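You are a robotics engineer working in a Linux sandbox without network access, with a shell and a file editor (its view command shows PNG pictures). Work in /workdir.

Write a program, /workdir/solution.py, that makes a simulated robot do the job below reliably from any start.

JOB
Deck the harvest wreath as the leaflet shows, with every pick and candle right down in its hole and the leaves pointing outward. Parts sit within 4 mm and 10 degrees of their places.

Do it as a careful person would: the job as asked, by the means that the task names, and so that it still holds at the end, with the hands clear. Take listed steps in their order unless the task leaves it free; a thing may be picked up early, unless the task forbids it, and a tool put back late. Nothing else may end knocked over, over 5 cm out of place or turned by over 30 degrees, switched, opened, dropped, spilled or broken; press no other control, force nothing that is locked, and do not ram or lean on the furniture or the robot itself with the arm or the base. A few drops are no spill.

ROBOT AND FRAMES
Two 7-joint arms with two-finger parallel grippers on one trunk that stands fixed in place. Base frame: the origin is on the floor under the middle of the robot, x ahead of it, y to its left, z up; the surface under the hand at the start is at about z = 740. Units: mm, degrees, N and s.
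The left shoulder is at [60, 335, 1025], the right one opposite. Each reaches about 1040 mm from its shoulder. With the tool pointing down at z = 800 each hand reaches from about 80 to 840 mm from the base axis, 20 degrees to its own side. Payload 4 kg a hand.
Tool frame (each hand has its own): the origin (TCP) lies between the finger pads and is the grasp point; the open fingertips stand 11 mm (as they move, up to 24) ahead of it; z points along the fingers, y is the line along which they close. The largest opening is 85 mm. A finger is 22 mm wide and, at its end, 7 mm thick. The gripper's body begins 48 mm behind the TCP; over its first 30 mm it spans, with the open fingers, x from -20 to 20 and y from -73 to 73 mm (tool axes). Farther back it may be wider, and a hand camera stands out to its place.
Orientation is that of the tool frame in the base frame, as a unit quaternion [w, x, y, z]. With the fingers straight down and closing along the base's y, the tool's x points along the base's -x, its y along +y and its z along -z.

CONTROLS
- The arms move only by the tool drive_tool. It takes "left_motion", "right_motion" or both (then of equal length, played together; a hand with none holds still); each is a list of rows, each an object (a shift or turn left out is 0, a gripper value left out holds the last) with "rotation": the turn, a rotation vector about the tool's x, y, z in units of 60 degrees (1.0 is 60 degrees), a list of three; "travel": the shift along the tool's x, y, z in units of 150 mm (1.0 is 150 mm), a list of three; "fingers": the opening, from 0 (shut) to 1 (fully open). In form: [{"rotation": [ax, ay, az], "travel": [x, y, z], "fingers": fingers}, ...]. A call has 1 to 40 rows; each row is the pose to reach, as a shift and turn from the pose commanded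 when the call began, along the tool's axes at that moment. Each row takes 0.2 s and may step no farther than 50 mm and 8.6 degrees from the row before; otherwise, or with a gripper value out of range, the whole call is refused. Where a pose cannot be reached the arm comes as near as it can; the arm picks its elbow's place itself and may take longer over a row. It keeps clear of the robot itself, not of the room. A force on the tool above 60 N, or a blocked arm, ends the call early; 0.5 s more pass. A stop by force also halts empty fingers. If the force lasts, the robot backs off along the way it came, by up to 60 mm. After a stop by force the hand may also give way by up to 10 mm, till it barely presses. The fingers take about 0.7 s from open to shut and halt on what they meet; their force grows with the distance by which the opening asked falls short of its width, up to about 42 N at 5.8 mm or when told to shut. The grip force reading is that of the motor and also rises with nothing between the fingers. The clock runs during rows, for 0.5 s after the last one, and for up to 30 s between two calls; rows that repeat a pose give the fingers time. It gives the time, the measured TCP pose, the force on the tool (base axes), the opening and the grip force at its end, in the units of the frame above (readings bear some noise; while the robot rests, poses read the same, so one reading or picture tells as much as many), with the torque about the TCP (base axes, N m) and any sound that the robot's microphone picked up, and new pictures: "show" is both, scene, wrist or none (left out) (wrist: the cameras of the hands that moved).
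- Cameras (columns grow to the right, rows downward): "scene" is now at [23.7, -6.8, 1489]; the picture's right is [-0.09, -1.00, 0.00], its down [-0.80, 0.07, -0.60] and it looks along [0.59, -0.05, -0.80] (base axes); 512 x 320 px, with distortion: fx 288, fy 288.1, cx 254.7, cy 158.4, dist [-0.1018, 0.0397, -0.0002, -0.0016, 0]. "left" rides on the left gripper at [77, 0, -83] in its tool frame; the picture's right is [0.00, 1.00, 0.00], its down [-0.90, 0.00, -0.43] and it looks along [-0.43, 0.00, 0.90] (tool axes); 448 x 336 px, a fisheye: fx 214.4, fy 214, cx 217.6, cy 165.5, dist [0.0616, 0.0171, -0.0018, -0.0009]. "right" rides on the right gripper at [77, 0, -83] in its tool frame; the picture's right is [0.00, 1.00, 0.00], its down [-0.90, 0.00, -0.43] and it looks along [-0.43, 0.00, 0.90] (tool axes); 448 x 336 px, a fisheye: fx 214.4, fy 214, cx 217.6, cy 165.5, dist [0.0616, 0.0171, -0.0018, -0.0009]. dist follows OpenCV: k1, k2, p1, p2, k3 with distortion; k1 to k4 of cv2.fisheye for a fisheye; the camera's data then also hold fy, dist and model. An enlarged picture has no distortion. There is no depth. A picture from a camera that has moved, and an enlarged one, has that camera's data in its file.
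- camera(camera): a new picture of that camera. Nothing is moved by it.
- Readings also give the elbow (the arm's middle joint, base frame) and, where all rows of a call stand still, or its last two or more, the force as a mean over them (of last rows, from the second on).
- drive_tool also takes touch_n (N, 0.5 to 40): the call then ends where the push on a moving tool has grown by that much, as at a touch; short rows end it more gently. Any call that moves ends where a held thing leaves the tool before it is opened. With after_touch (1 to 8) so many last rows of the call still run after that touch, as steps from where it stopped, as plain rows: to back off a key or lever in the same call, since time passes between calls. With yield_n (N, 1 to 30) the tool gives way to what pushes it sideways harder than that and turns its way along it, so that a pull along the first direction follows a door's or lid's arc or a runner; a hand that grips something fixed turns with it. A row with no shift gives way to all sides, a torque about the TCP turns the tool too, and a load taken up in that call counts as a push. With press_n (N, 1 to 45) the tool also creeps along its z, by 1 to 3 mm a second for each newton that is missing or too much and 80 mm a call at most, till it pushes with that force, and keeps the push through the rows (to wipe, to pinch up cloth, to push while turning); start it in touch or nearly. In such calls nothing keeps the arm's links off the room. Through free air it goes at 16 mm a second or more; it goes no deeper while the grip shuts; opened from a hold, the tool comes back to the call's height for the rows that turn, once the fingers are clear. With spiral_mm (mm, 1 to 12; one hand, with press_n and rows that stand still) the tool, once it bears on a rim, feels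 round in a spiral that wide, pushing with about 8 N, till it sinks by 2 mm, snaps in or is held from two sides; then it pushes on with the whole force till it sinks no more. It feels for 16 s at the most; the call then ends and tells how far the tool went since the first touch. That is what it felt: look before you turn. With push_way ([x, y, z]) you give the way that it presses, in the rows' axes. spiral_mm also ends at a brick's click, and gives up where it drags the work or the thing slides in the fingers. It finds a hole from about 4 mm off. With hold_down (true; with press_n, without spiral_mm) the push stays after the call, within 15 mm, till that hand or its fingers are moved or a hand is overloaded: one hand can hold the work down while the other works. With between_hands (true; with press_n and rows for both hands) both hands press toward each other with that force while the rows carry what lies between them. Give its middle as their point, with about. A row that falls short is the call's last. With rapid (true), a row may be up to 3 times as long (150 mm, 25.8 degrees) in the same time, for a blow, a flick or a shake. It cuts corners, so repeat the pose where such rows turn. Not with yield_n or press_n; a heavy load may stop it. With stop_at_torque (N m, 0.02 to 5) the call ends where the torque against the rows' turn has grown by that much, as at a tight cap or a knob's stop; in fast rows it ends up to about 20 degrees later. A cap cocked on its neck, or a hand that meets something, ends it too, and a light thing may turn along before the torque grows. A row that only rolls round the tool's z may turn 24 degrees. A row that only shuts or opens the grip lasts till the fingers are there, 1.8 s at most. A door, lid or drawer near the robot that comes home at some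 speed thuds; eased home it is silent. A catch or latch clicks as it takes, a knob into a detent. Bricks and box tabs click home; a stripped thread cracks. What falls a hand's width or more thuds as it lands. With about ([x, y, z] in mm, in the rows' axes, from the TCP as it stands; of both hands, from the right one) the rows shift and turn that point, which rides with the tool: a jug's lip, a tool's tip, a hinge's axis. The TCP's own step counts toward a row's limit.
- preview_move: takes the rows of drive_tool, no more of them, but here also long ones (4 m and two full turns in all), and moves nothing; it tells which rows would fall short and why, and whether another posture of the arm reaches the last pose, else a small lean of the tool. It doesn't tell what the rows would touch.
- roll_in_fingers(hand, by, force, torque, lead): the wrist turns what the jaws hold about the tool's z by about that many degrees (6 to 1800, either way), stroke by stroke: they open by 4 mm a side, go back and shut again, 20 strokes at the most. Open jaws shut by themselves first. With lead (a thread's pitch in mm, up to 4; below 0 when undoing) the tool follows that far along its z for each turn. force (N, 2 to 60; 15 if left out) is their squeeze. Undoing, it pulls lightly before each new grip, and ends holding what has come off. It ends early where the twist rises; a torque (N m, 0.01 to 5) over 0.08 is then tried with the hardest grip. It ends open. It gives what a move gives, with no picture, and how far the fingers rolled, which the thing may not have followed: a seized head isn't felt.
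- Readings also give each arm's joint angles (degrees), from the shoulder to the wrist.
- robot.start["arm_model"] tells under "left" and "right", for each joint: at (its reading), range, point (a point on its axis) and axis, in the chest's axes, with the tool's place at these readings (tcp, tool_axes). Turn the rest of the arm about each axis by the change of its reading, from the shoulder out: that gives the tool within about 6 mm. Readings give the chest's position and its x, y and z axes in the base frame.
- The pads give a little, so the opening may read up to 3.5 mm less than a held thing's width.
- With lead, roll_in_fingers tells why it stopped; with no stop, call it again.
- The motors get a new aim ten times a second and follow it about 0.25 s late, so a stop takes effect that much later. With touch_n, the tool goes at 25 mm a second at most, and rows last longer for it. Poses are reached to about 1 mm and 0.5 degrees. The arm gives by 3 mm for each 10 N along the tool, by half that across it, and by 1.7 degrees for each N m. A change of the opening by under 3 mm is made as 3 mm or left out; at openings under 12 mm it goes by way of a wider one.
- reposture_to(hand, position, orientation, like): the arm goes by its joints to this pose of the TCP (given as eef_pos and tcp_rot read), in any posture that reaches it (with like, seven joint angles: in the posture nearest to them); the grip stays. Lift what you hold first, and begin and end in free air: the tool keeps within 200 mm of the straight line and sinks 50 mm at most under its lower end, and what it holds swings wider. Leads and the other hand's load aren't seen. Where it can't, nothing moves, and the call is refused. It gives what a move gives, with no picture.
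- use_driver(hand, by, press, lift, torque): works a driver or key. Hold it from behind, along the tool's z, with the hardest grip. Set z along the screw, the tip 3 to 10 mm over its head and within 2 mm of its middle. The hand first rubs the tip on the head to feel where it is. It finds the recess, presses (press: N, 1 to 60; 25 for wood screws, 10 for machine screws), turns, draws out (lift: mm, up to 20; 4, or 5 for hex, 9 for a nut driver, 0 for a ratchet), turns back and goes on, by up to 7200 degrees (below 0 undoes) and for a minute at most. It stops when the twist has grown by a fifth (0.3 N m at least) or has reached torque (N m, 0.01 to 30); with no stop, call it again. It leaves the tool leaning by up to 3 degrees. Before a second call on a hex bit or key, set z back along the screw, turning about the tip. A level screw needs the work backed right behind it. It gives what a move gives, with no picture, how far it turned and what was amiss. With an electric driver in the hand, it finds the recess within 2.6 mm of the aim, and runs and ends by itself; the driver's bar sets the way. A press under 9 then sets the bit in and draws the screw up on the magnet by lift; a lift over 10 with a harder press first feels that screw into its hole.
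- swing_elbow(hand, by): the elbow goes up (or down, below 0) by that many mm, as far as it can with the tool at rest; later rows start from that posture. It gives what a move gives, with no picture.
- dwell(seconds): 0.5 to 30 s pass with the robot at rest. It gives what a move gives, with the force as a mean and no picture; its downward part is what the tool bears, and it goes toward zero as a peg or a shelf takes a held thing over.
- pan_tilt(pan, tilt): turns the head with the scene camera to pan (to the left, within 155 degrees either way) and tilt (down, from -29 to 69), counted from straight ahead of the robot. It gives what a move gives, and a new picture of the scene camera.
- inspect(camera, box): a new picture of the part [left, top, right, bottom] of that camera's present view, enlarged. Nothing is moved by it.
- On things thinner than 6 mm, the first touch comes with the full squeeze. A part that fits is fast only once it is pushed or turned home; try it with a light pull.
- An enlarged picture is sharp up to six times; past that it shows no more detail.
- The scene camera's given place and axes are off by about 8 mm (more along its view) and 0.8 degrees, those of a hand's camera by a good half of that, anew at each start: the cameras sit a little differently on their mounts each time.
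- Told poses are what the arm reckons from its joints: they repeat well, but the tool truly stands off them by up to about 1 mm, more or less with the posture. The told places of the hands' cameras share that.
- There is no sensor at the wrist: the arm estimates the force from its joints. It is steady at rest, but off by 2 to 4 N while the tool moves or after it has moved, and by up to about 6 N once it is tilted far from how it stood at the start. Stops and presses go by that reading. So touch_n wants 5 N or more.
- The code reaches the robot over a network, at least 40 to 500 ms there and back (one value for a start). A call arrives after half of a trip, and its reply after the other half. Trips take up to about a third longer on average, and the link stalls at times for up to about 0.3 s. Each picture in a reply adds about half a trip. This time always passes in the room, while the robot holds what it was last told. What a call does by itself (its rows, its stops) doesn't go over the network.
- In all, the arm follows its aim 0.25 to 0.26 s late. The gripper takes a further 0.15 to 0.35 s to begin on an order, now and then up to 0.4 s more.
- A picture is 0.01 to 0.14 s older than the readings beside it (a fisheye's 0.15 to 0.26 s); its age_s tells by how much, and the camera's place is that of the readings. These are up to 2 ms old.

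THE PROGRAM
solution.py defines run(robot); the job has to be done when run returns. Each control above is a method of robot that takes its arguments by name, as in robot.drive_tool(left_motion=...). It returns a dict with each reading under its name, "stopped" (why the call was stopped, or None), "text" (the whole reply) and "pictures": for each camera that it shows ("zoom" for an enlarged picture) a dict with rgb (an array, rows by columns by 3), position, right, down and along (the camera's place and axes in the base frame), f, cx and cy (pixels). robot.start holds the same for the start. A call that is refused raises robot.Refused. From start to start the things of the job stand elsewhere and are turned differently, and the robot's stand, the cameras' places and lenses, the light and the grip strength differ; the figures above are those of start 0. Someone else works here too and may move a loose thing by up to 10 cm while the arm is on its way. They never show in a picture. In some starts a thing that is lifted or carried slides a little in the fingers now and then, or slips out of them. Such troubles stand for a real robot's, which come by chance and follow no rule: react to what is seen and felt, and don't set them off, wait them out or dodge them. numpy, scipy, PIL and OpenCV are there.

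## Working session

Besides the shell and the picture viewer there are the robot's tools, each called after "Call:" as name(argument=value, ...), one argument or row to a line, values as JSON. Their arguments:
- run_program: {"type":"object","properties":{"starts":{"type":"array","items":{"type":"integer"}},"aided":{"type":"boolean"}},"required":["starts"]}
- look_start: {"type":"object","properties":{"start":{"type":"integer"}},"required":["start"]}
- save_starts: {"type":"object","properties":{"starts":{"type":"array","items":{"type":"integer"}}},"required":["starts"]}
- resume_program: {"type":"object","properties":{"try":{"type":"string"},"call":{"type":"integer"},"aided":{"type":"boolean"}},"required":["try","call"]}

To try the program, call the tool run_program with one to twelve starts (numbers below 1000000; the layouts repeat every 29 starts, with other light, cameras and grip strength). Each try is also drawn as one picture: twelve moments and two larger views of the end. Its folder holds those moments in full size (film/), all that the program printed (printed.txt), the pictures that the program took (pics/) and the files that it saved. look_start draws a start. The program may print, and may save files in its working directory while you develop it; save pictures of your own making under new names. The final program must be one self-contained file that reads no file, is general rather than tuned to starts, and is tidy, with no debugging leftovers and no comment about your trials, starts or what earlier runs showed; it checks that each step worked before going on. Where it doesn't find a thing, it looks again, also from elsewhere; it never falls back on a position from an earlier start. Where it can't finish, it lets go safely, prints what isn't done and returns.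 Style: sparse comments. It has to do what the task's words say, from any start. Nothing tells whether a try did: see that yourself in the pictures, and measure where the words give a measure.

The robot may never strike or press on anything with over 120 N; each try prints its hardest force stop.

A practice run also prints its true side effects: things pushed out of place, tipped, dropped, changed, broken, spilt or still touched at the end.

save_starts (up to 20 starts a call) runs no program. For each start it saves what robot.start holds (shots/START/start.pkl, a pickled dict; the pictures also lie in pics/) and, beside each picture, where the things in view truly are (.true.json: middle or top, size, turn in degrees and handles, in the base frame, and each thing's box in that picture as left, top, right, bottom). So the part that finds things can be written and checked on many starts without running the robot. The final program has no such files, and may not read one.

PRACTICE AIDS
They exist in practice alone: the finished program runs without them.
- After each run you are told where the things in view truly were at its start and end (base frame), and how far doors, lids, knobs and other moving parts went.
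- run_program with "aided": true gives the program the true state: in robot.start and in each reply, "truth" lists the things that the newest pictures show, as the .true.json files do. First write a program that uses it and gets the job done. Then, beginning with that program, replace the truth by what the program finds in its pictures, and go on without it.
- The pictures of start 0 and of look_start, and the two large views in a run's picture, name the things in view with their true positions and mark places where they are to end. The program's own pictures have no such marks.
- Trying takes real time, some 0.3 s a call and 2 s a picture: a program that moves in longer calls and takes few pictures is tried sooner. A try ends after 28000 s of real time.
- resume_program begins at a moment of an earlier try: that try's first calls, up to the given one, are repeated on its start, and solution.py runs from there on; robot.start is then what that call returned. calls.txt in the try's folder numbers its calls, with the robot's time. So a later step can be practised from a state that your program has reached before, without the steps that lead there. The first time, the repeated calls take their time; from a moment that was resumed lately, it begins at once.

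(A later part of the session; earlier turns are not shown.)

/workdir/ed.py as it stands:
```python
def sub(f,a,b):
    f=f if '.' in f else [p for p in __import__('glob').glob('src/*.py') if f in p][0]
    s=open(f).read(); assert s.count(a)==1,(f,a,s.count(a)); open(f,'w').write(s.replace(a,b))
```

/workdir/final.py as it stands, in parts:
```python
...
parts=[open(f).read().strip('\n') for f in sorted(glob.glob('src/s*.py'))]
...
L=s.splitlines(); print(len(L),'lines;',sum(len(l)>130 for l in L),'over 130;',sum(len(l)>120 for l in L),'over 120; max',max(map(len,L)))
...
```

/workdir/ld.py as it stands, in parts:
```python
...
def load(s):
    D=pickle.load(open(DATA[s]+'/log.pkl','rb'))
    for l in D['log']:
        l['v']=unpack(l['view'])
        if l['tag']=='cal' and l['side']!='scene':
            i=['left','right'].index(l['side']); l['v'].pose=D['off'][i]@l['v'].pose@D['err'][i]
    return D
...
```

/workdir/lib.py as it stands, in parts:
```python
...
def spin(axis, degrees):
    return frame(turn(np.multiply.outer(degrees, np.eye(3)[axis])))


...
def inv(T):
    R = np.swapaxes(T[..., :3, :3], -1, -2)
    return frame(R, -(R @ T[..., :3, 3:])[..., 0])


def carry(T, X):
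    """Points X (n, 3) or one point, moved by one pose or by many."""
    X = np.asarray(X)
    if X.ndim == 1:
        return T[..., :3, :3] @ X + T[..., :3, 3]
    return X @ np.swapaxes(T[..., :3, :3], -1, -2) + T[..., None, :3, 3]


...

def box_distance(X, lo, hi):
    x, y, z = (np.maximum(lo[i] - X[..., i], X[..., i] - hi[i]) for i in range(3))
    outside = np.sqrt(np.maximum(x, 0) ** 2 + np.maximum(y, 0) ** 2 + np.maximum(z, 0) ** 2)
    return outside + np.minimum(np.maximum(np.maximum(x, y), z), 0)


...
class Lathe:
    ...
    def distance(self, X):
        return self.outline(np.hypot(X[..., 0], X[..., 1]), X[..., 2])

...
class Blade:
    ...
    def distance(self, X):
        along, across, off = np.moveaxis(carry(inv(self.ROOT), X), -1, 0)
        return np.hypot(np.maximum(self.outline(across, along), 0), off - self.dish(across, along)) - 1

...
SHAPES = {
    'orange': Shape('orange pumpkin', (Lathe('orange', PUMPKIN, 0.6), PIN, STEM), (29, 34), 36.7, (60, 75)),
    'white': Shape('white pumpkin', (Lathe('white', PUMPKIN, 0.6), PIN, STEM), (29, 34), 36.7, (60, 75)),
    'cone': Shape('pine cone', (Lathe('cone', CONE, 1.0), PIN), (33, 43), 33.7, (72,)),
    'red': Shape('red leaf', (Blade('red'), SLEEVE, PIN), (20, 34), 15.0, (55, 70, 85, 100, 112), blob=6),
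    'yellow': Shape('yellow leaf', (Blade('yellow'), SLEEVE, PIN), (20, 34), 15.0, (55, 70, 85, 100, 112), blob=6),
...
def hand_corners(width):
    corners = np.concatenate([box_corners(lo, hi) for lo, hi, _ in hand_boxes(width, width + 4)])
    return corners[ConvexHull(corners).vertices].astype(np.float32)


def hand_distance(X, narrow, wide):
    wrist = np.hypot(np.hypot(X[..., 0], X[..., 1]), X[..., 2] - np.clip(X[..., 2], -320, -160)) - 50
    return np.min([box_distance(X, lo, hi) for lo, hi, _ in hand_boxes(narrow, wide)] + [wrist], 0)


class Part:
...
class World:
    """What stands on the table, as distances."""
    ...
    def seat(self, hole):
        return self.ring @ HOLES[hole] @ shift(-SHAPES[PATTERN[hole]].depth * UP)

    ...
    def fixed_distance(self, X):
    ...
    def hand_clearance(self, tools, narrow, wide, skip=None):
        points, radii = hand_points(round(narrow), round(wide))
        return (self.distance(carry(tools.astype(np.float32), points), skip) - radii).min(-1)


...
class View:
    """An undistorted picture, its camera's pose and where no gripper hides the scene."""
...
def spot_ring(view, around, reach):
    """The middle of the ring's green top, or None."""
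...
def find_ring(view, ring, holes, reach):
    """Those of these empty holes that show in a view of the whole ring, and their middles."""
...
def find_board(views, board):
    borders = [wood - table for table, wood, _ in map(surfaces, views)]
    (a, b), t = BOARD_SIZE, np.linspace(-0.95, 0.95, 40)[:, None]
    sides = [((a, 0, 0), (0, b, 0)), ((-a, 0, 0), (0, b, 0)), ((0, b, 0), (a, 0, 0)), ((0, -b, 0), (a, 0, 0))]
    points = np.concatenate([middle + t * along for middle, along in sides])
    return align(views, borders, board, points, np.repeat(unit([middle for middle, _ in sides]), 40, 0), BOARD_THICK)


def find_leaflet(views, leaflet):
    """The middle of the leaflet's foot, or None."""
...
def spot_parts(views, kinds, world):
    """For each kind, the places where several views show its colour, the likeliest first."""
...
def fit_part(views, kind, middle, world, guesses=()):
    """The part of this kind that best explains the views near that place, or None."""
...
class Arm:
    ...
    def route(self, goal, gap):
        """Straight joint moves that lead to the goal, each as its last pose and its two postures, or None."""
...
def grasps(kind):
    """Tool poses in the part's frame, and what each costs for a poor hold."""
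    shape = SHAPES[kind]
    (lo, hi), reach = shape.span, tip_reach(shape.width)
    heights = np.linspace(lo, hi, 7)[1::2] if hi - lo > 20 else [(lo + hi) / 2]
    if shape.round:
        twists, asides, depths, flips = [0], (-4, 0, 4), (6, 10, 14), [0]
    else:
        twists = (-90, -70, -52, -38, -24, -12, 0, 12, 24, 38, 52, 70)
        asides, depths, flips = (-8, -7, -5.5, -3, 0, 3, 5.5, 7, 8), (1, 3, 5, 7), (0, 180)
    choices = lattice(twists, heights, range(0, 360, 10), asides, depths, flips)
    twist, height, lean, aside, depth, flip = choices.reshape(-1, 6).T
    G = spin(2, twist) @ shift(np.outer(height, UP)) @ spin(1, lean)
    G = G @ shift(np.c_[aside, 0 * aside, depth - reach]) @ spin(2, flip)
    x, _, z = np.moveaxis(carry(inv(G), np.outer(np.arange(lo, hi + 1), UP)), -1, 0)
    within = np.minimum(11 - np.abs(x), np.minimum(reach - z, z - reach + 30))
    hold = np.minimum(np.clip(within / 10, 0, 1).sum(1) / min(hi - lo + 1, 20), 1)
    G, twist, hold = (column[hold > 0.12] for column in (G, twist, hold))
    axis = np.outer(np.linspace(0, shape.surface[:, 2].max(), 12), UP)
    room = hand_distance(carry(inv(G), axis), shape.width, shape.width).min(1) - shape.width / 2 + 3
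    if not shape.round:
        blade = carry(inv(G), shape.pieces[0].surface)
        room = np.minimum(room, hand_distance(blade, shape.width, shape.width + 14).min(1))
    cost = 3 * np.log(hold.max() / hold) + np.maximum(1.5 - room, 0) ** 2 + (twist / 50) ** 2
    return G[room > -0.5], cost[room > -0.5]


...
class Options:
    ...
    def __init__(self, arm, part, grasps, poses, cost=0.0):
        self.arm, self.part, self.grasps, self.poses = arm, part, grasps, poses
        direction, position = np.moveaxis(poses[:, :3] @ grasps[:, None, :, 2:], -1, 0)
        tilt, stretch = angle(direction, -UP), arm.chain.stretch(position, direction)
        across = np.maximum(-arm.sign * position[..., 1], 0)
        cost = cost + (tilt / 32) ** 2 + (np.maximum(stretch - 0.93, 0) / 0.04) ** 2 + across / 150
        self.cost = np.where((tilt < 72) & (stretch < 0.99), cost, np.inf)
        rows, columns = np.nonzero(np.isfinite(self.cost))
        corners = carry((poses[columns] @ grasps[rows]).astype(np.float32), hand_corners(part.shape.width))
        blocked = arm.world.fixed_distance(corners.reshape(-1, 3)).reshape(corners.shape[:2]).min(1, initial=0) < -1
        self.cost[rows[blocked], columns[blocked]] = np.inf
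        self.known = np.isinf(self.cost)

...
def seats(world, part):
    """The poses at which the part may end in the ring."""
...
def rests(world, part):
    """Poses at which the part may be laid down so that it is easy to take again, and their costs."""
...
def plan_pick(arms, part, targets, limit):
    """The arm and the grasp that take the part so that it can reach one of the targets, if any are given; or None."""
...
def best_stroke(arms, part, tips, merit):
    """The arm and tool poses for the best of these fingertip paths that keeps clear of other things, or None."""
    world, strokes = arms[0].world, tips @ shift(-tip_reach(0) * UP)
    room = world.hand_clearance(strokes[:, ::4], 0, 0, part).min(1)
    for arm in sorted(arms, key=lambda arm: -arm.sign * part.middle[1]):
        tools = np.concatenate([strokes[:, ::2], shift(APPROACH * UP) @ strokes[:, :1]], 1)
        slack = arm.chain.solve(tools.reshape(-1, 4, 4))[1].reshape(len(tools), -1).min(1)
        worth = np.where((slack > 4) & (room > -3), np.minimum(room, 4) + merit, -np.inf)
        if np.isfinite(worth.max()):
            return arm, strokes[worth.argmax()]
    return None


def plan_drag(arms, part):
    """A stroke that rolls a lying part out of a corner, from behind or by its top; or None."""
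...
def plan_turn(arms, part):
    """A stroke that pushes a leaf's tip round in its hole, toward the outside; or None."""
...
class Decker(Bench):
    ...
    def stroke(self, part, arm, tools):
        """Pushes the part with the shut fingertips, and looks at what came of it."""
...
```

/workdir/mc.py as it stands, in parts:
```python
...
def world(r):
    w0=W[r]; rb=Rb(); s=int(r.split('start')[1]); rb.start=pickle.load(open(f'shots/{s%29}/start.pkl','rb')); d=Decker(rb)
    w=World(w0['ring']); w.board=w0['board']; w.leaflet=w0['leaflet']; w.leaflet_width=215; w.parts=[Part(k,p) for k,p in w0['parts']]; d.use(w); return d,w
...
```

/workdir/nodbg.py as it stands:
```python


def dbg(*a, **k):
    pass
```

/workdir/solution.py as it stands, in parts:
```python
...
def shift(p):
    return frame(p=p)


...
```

```bash
cd /workdir && export OMP_NUM_THREADS=1 && cat src/s*.py nodbg.py > lib.py && cat > mem.py <<'E'
import sys,pickle,time,tracemalloc,resource,importlib
lib=importlib.import_module(sys.argv[1]); globals().update(vars(lib))
rss=lambda: resource.getrusage(resource.RUSAGE_SELF).ru_maxrss//1024
print('after import',rss())
class Rb: pass
run=sys.argv[2]; s=int(run.split('start')[1])
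D=pickle.load(open(f'runs/{run}/log.pkl','rb'))
rb=Rb(); rb.start=pickle.load(open(f'shots/{s%29}/start.pkl','rb')); rd=dict(rb.start)
arms=[Arm(rb,rd,x) for x in ('left','right')]; arms[0].other,arms[1].other=arms[1],arms[0]
w0=D['w0']; w=World(w0['ring']); w.board,w.leaflet=w0['board'],w0['leaflet']; w.parts=[Part(k,p) for k,p in w0['parts']]
for a in arms: a.world=w
def unpack(d):
    rgb=cv2.imdecode(d['jpg'],1).astype(np.float32)
    return View(rgb,d['f'],d['centre'],d['pose'],cv2.imdecode(d['open'],0))
cal=[unpack(l['view']) for l in D['log'] if l['tag']=='sight_ring'][:1]
views=[unpack(l['view']) for l in D['log'] if l['tag']=='survey']
del D
print('after load',rss(),len(views))
tracemalloc.start()
def m(name,f):
    tracemalloc.reset_peak(); b=tracemalloc.get_traced_memory()[0]; t=time.process_time(); r=f()
    c,p=tracemalloc.get_traced_memory()
    print('%-28s peak +%4d MB kept +%3d MB  %.1f s  maxrss %d'%(name,(p-b)>>20,(c-b)>>20,time.process_time()-t,rss())); return r
m('find_ring',lambda:find_ring(cal[0],w.ring,range(16),110))
m('spot_ring',lambda:spot_ring(cal[0],w.ring[:3,3],350))
m('find_board',lambda:find_board(views,w.board))
m('find_leaflet',lambda:find_leaflet(views,w.leaflet))
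m('spot_parts',lambda:list(spot_parts(views,list(SHAPES),w)))
for k in ('orange','cone','yellow','candle'):
    p=[p for p in w.parts if p.kind==k][0]
    m('fit '+k,lambda:fit_part(views,k,p.middle,w))
    G=m('grasps '+k,lambda:grasps(k)); print('   n',len(G[0]))
    m('pick seats '+k,lambda:plan_pick(arms,p,seats(w,p),25))
    m('pick rests '+k,lambda:plan_pick(arms,p,rests(w,p),60))
    m('pick none '+k,lambda:plan_pick(arms,p,None,60))
    m('drag '+k,lambda:plan_drag(arms,p))
p=[p for p in w.parts if p.kind=='red'][0]; p.hole=1; p.pose=w.seat(1)@spin(2,12.)
m('turn',lambda:plan_turn(arms,p))
m('route',lambda:arms[0].route(arms[0].home,40))
E
cp lib.py lib_v7.py; python mem.py lib_v7 044_start1066
```

```text
after import 106
after load 163 12
find_ring                    peak +   6 MB kept +  0 MB  0.8 s  maxrss 163
spot_ring                    peak +  19 MB kept +  5 MB  0.0 s  maxrss 178
find_board                   peak +  19 MB kept +  0 MB  0.1 s  maxrss 178
find_leaflet                 peak +  19 MB kept +  0 MB  0.1 s  maxrss 178
spot_parts                   peak +  93 MB kept +  8 MB  1.2 s  maxrss 260
fit orange                   peak +   9 MB kept +  0 MB  0.7 s  maxrss 260
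grasps orange                peak +   1 MB kept +  0 MB  0.0 s  maxrss 260
   n 309
pick seats orange            peak +  11 MB kept +  0 MB  0.9 s  maxrss 260
pick rests orange            peak +  64 MB kept +  0 MB  0.5 s  maxrss 260
pick none orange             peak +   7 MB kept +  0 MB  0.2 s  maxrss 260
drag orange                  peak + 111 MB kept +  0 MB  1.2 s  maxrss 287
fit cone                     peak +  13 MB kept +  0 MB  0.8 s  maxrss 287
grasps cone                  peak +   1 MB kept +  0 MB  0.0 s  maxrss 287
   n 285
pick seats cone              peak +  19 MB kept +  0 MB  0.7 s  maxrss 287
pick rests cone              peak +  19 MB kept +  0 MB  0.9 s  maxrss 287
pick none cone               peak +   5 MB kept +  0 MB  0.2 s  maxrss 287
drag cone                    peak + 106 MB kept +  0 MB  1.1 s  maxrss 298
fit yellow                   peak +  16 MB kept +  0 MB  2.3 s  maxrss 298
grasps yellow                peak + 744 MB kept +  0 MB  1.9 s  maxrss 928
   n 6744
pick seats yellow            peak +   2 MB kept +  0 MB  1.5 s  maxrss 928
pick rests yellow            peak +  10 MB kept +  0 MB  4.1 s  maxrss 928
pick none yellow             peak +   2 MB kept +  0 MB  1.7 s  maxrss 928
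drag yellow                  peak + 122 MB kept +  0 MB  1.4 s  maxrss 928
fit candle                   peak +  13 MB kept +  0 MB  0.5 s  maxrss 928
grasps candle                peak +   4 MB kept +  0 MB  0.0 s  maxrss 928
   n 808
pick seats candle            peak +  60 MB kept +  0 MB  0.8 s  maxrss 928
pick rests candle            peak + 158 MB kept +  0 MB  1.0 s  maxrss 928
pick none candle             peak +  16 MB kept +  0 MB  0.2 s  maxrss 928
drag candle                  peak + 102 MB kept +  0 MB  1.0 s  maxrss 928
turn                         peak +  51 MB kept +  0 MB  0.5 s  maxrss 928
route                        peak +   4 MB kept +  0 MB  0.1 s  maxrss 928
```

```bash
cd /workdir && export OMP_NUM_THREADS=1 && python - <<'E'
from ed import sub
sub('s1','''def box_distance(X, lo, hi):''','''def least(distance, poses, points):
    """For each pose, the least distance of the points that it carries; a few poses at a time, to spare memory."""
    batches = np.array_split(poses, len(poses) * len(points) // 100000 + 1)
    return np.concatenate([distance(carry(batch, points).reshape(-1, 3)).reshape(-1, len(points)).min(1)
                           for batch in batches])


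def box_distance(X, lo, hi):''')
sub('s5','''    room = hand_distance(carry(inv(G), axis), shape.width, shape.width).min(1) - shape.width / 2 + 3
    if not shape.round:
        blade = carry(inv(G), shape.pieces[0].surface)
        room = np.minimum(room, hand_distance(blade, shape.width, shape.width + 14).min(1))
''','''    room = least(lambda X: hand_distance(X, shape.width, shape.width), inv(G), axis) - shape.width / 2 + 3
    if not shape.round:
        blade = shape.pieces[0].surface
        room = np.minimum(room, least(lambda X: hand_distance(X, shape.width, shape.width + 14), inv(G), blade))
''')
sub('s5','''        corners = carry((poses[columns] @ grasps[rows]).astype(np.float32), hand_corners(part.shape.width))
        blocked = arm.world.fixed_distance(corners.reshape(-1, 3)).reshape(corners.shape[:2]).min(1, initial=0) < -1
''','''        tools = (poses[columns] @ grasps[rows]).astype(np.float32)
        blocked = least(arm.world.fixed_distance, tools, hand_corners(part.shape.width)) < -1
''')
sub('s5','''    room = world.hand_clearance(strokes[:, ::4], 0, 0, part).min(1)
''','''    room = np.array([world.hand_clearance(stroke[::4], 0, 0, part).min() for stroke in strokes])
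''')
E
cat src/s*.py nodbg.py > lib.py; python mem.py lib 044_start1066; grep -n "least\b" src/*.py | grep -v least_squares
```

```text
after import 106
after load 163 12
find_ring                    peak +   6 MB kept +  0 MB  0.9 s  maxrss 163
spot_ring                    peak +  19 MB kept +  5 MB  0.0 s  maxrss 182
find_board                   peak +  19 MB kept +  0 MB  0.1 s  maxrss 182
find_leaflet                 peak +  19 MB kept +  0 MB  0.1 s  maxrss 182
spot_parts                   peak +  93 MB kept +  8 MB  1.2 s  maxrss 261
fit orange                   peak +   9 MB kept +  0 MB  0.7 s  maxrss 261
grasps orange                peak +   1 MB kept +  0 MB  0.0 s  maxrss 261
   n 309
pick seats orange            peak +   7 MB kept +  0 MB  0.9 s  maxrss 261
pick rests orange            peak +  14 MB kept +  0 MB  0.6 s  maxrss 261
pick none orange             peak +   7 MB kept +  0 MB  0.2 s  maxrss 261
drag orange                  peak +   9 MB kept +  0 MB  2.4 s  maxrss 261
fit cone                     peak +  13 MB kept +  0 MB  0.8 s  maxrss 261
grasps cone                  peak +   1 MB kept +  0 MB  0.0 s  maxrss 261
   n 285
pick seats cone              peak +   7 MB kept +  0 MB  0.7 s  maxrss 261
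pick rests cone              peak +   9 MB kept +  0 MB  0.9 s  maxrss 261
pick none cone               peak +   5 MB kept +  0 MB  0.2 s  maxrss 261
drag cone                    peak +   9 MB kept +  0 MB  2.3 s  maxrss 261
fit yellow                   peak +  16 MB kept +  0 MB  2.4 s  maxrss 261
grasps yellow                peak +  49 MB kept +  0 MB  0.7 s  maxrss 261
   n 6744
pick seats yellow            peak +   2 MB kept +  0 MB  1.4 s  maxrss 261
pick rests yellow            peak +   7 MB kept +  0 MB  4.1 s  maxrss 261
pick none yellow             peak +   2 MB kept +  0 MB  1.6 s  maxrss 261
drag yellow                  peak +  10 MB kept +  0 MB  2.6 s  maxrss 261
fit candle                   peak +  13 MB kept +  0 MB  0.5 s  maxrss 261
grasps candle                peak +   4 MB kept +  0 MB  0.0 s  maxrss 261
   n 808
pick seats candle            peak +  13 MB kept +  0 MB  0.8 s  maxrss 261
pick rests candle            peak +  36 MB kept +  0 MB  0.8 s  maxrss 261
pick none candle             peak +   7 MB kept +  0 MB  0.2 s  maxrss 261
drag candle                  peak +   9 MB kept +  0 MB  2.2 s  maxrss 261
turn                         peak +  51 MB kept +  0 MB  0.8 s  maxrss 261
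route                        peak +   4 MB kept +  0 MB  0.1 s  maxrss 261
src/s1_geom.py:110:def least(distance, poses, points):
src/s1_geom.py:111:    """For each pose, the least distance of the points that it carries; a few poses at a time, to spare memory."""
src/s5_plan.py:26:    room = least(lambda X: hand_distance(X, shape.width, shape.width), inv(G), axis) - shape.width / 2 + 3
src/s5_plan.py:29:        room = np.minimum(room, least(lambda X: hand_distance(X, shape.width, shape.width + 14), inv(G), blade))
src/s5_plan.py:76:        blocked = least(arm.world.fixed_distance, tools, hand_corners(part.shape.width)) < -1
src/s7_job.py:181:        """Brings one of these parts into the ring, or at least into a better pose."""
```

```bash
cd /workdir && export OMP_NUM_THREADS=1 && cat > same.py <<'E'
import pickle,glob,numpy as np,lib,lib_v7
for k in lib.SHAPES:
    assert all(np.array_equal(a,b) for a,b in zip(lib.grasps(k),lib_v7.grasps(k))),k
print('grasp tables identical')
class Rb: pass
def plans(L,run):
    s=int(run.split('start')[1]); w0=pickle.load(open(run+'/log.pkl','rb'))['w0']
    rb=Rb(); rb.start=pickle.load(open(f'shots/{s%29}/start.pkl','rb')); rd=dict(rb.start)
    arms=[L.Arm(rb,rd,x) for x in ('left','right')]
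    w=L.World(w0['ring']); w.board,w.leaflet=w0['board'],w0['leaflet']; w.parts=[L.Part(k,p) for k,p in w0['parts']]
    for a in arms: a.world=w
    out=[]
    for i,p in enumerate(w.parts):
        out.append(L.plan_pick(arms,p,L.seats(w,p),25))
        if i%3==0: out.append(L.plan_pick(arms,p,L.rests(w,p),60))
        if i%8==0: out.append(L.plan_drag(arms,p))
    p=[p for p in w.parts if p.kind=='red'][0]; p.hole=1; p.pose=w.seat(1)@L.spin(2,12.)
    out.append(L.plan_turn(arms,p))
    far=w.parts[0]; far.pose=L.shift((3000,0,0))@far.pose
    out.append(L.plan_pick(arms,far,None,60))
    return [o and (o[0].side,o[1]) for o in out]
n=bad=0
for run in sorted(glob.glob('runs/040_*'))[:5]+glob.glob('runs/044_*'):
    for a,b in zip(plans(lib,run),plans(lib_v7,run)):
        n+=1; bad+=not((a is None and b is None) or (a and b and a[0]==b[0] and np.array_equal(a[1],b[1])))
print(n,'plans,',bad,'differ')
E
python same.py && python final.py && diff final_v7.py solution.py; python -c "import solution" && grep -nE "dbg|open\(|pickle|truth" solution.py; rm -rf __pycache__
```

```text
grasp tables identical
182 plans, 0 differ
undefined set()
2046 lines; 0 over 130; 0 over 120; max 120
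109a110,116
> def least(distance, poses, points):
>     """For each pose, the least distance of the points that it carries; a few poses at a time, to spare memory."""
>     batches = np.array_split(poses, len(poses) * len(points) // 100000 + 1)
>     return np.concatenate([distance(carry(batch, points).reshape(-1, 3)).reshape(-1, len(points)).min(1)
>                            for batch in batches])
> 
> 
1320c1327
<     room = hand_distance(carry(inv(G), axis), shape.width, shape.width).min(1) - shape.width / 2 + 3
---
>     room = least(lambda X: hand_distance(X, shape.width, shape.width), inv(G), axis) - shape.width / 2 + 3
1322,1323c1329,1330
<         blade = carry(inv(G), shape.pieces[0].surface)
<         room = np.minimum(room, hand_distance(blade, shape.width, shape.width + 14).min(1))
---
>         blade = shape.pieces[0].surface
>         room = np.minimum(room, least(lambda X: hand_distance(X, shape.width, shape.width + 14), inv(G), blade))
1369,1370c1376,1377
<         corners = carry((poses[columns] @ grasps[rows]).astype(np.float32), hand_corners(part.shape.width))
<         blocked = arm.world.fixed_distance(corners.reshape(-1, 3)).reshape(corners.shape[:2]).min(1, initial=0) < -1
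---
>         tools = (poses[columns] @ grasps[rows]).astype(np.float32)
>         blocked = least(arm.world.fixed_distance, tools, hand_corners(part.shape.width)) < -1
1483c1490
<     room = world.hand_clearance(strokes[:, ::4], 0, 0, part).min(1)
---
>     room = np.array([world.hand_clearance(stroke[::4], 0, 0, part).min() for stroke in strokes])
```

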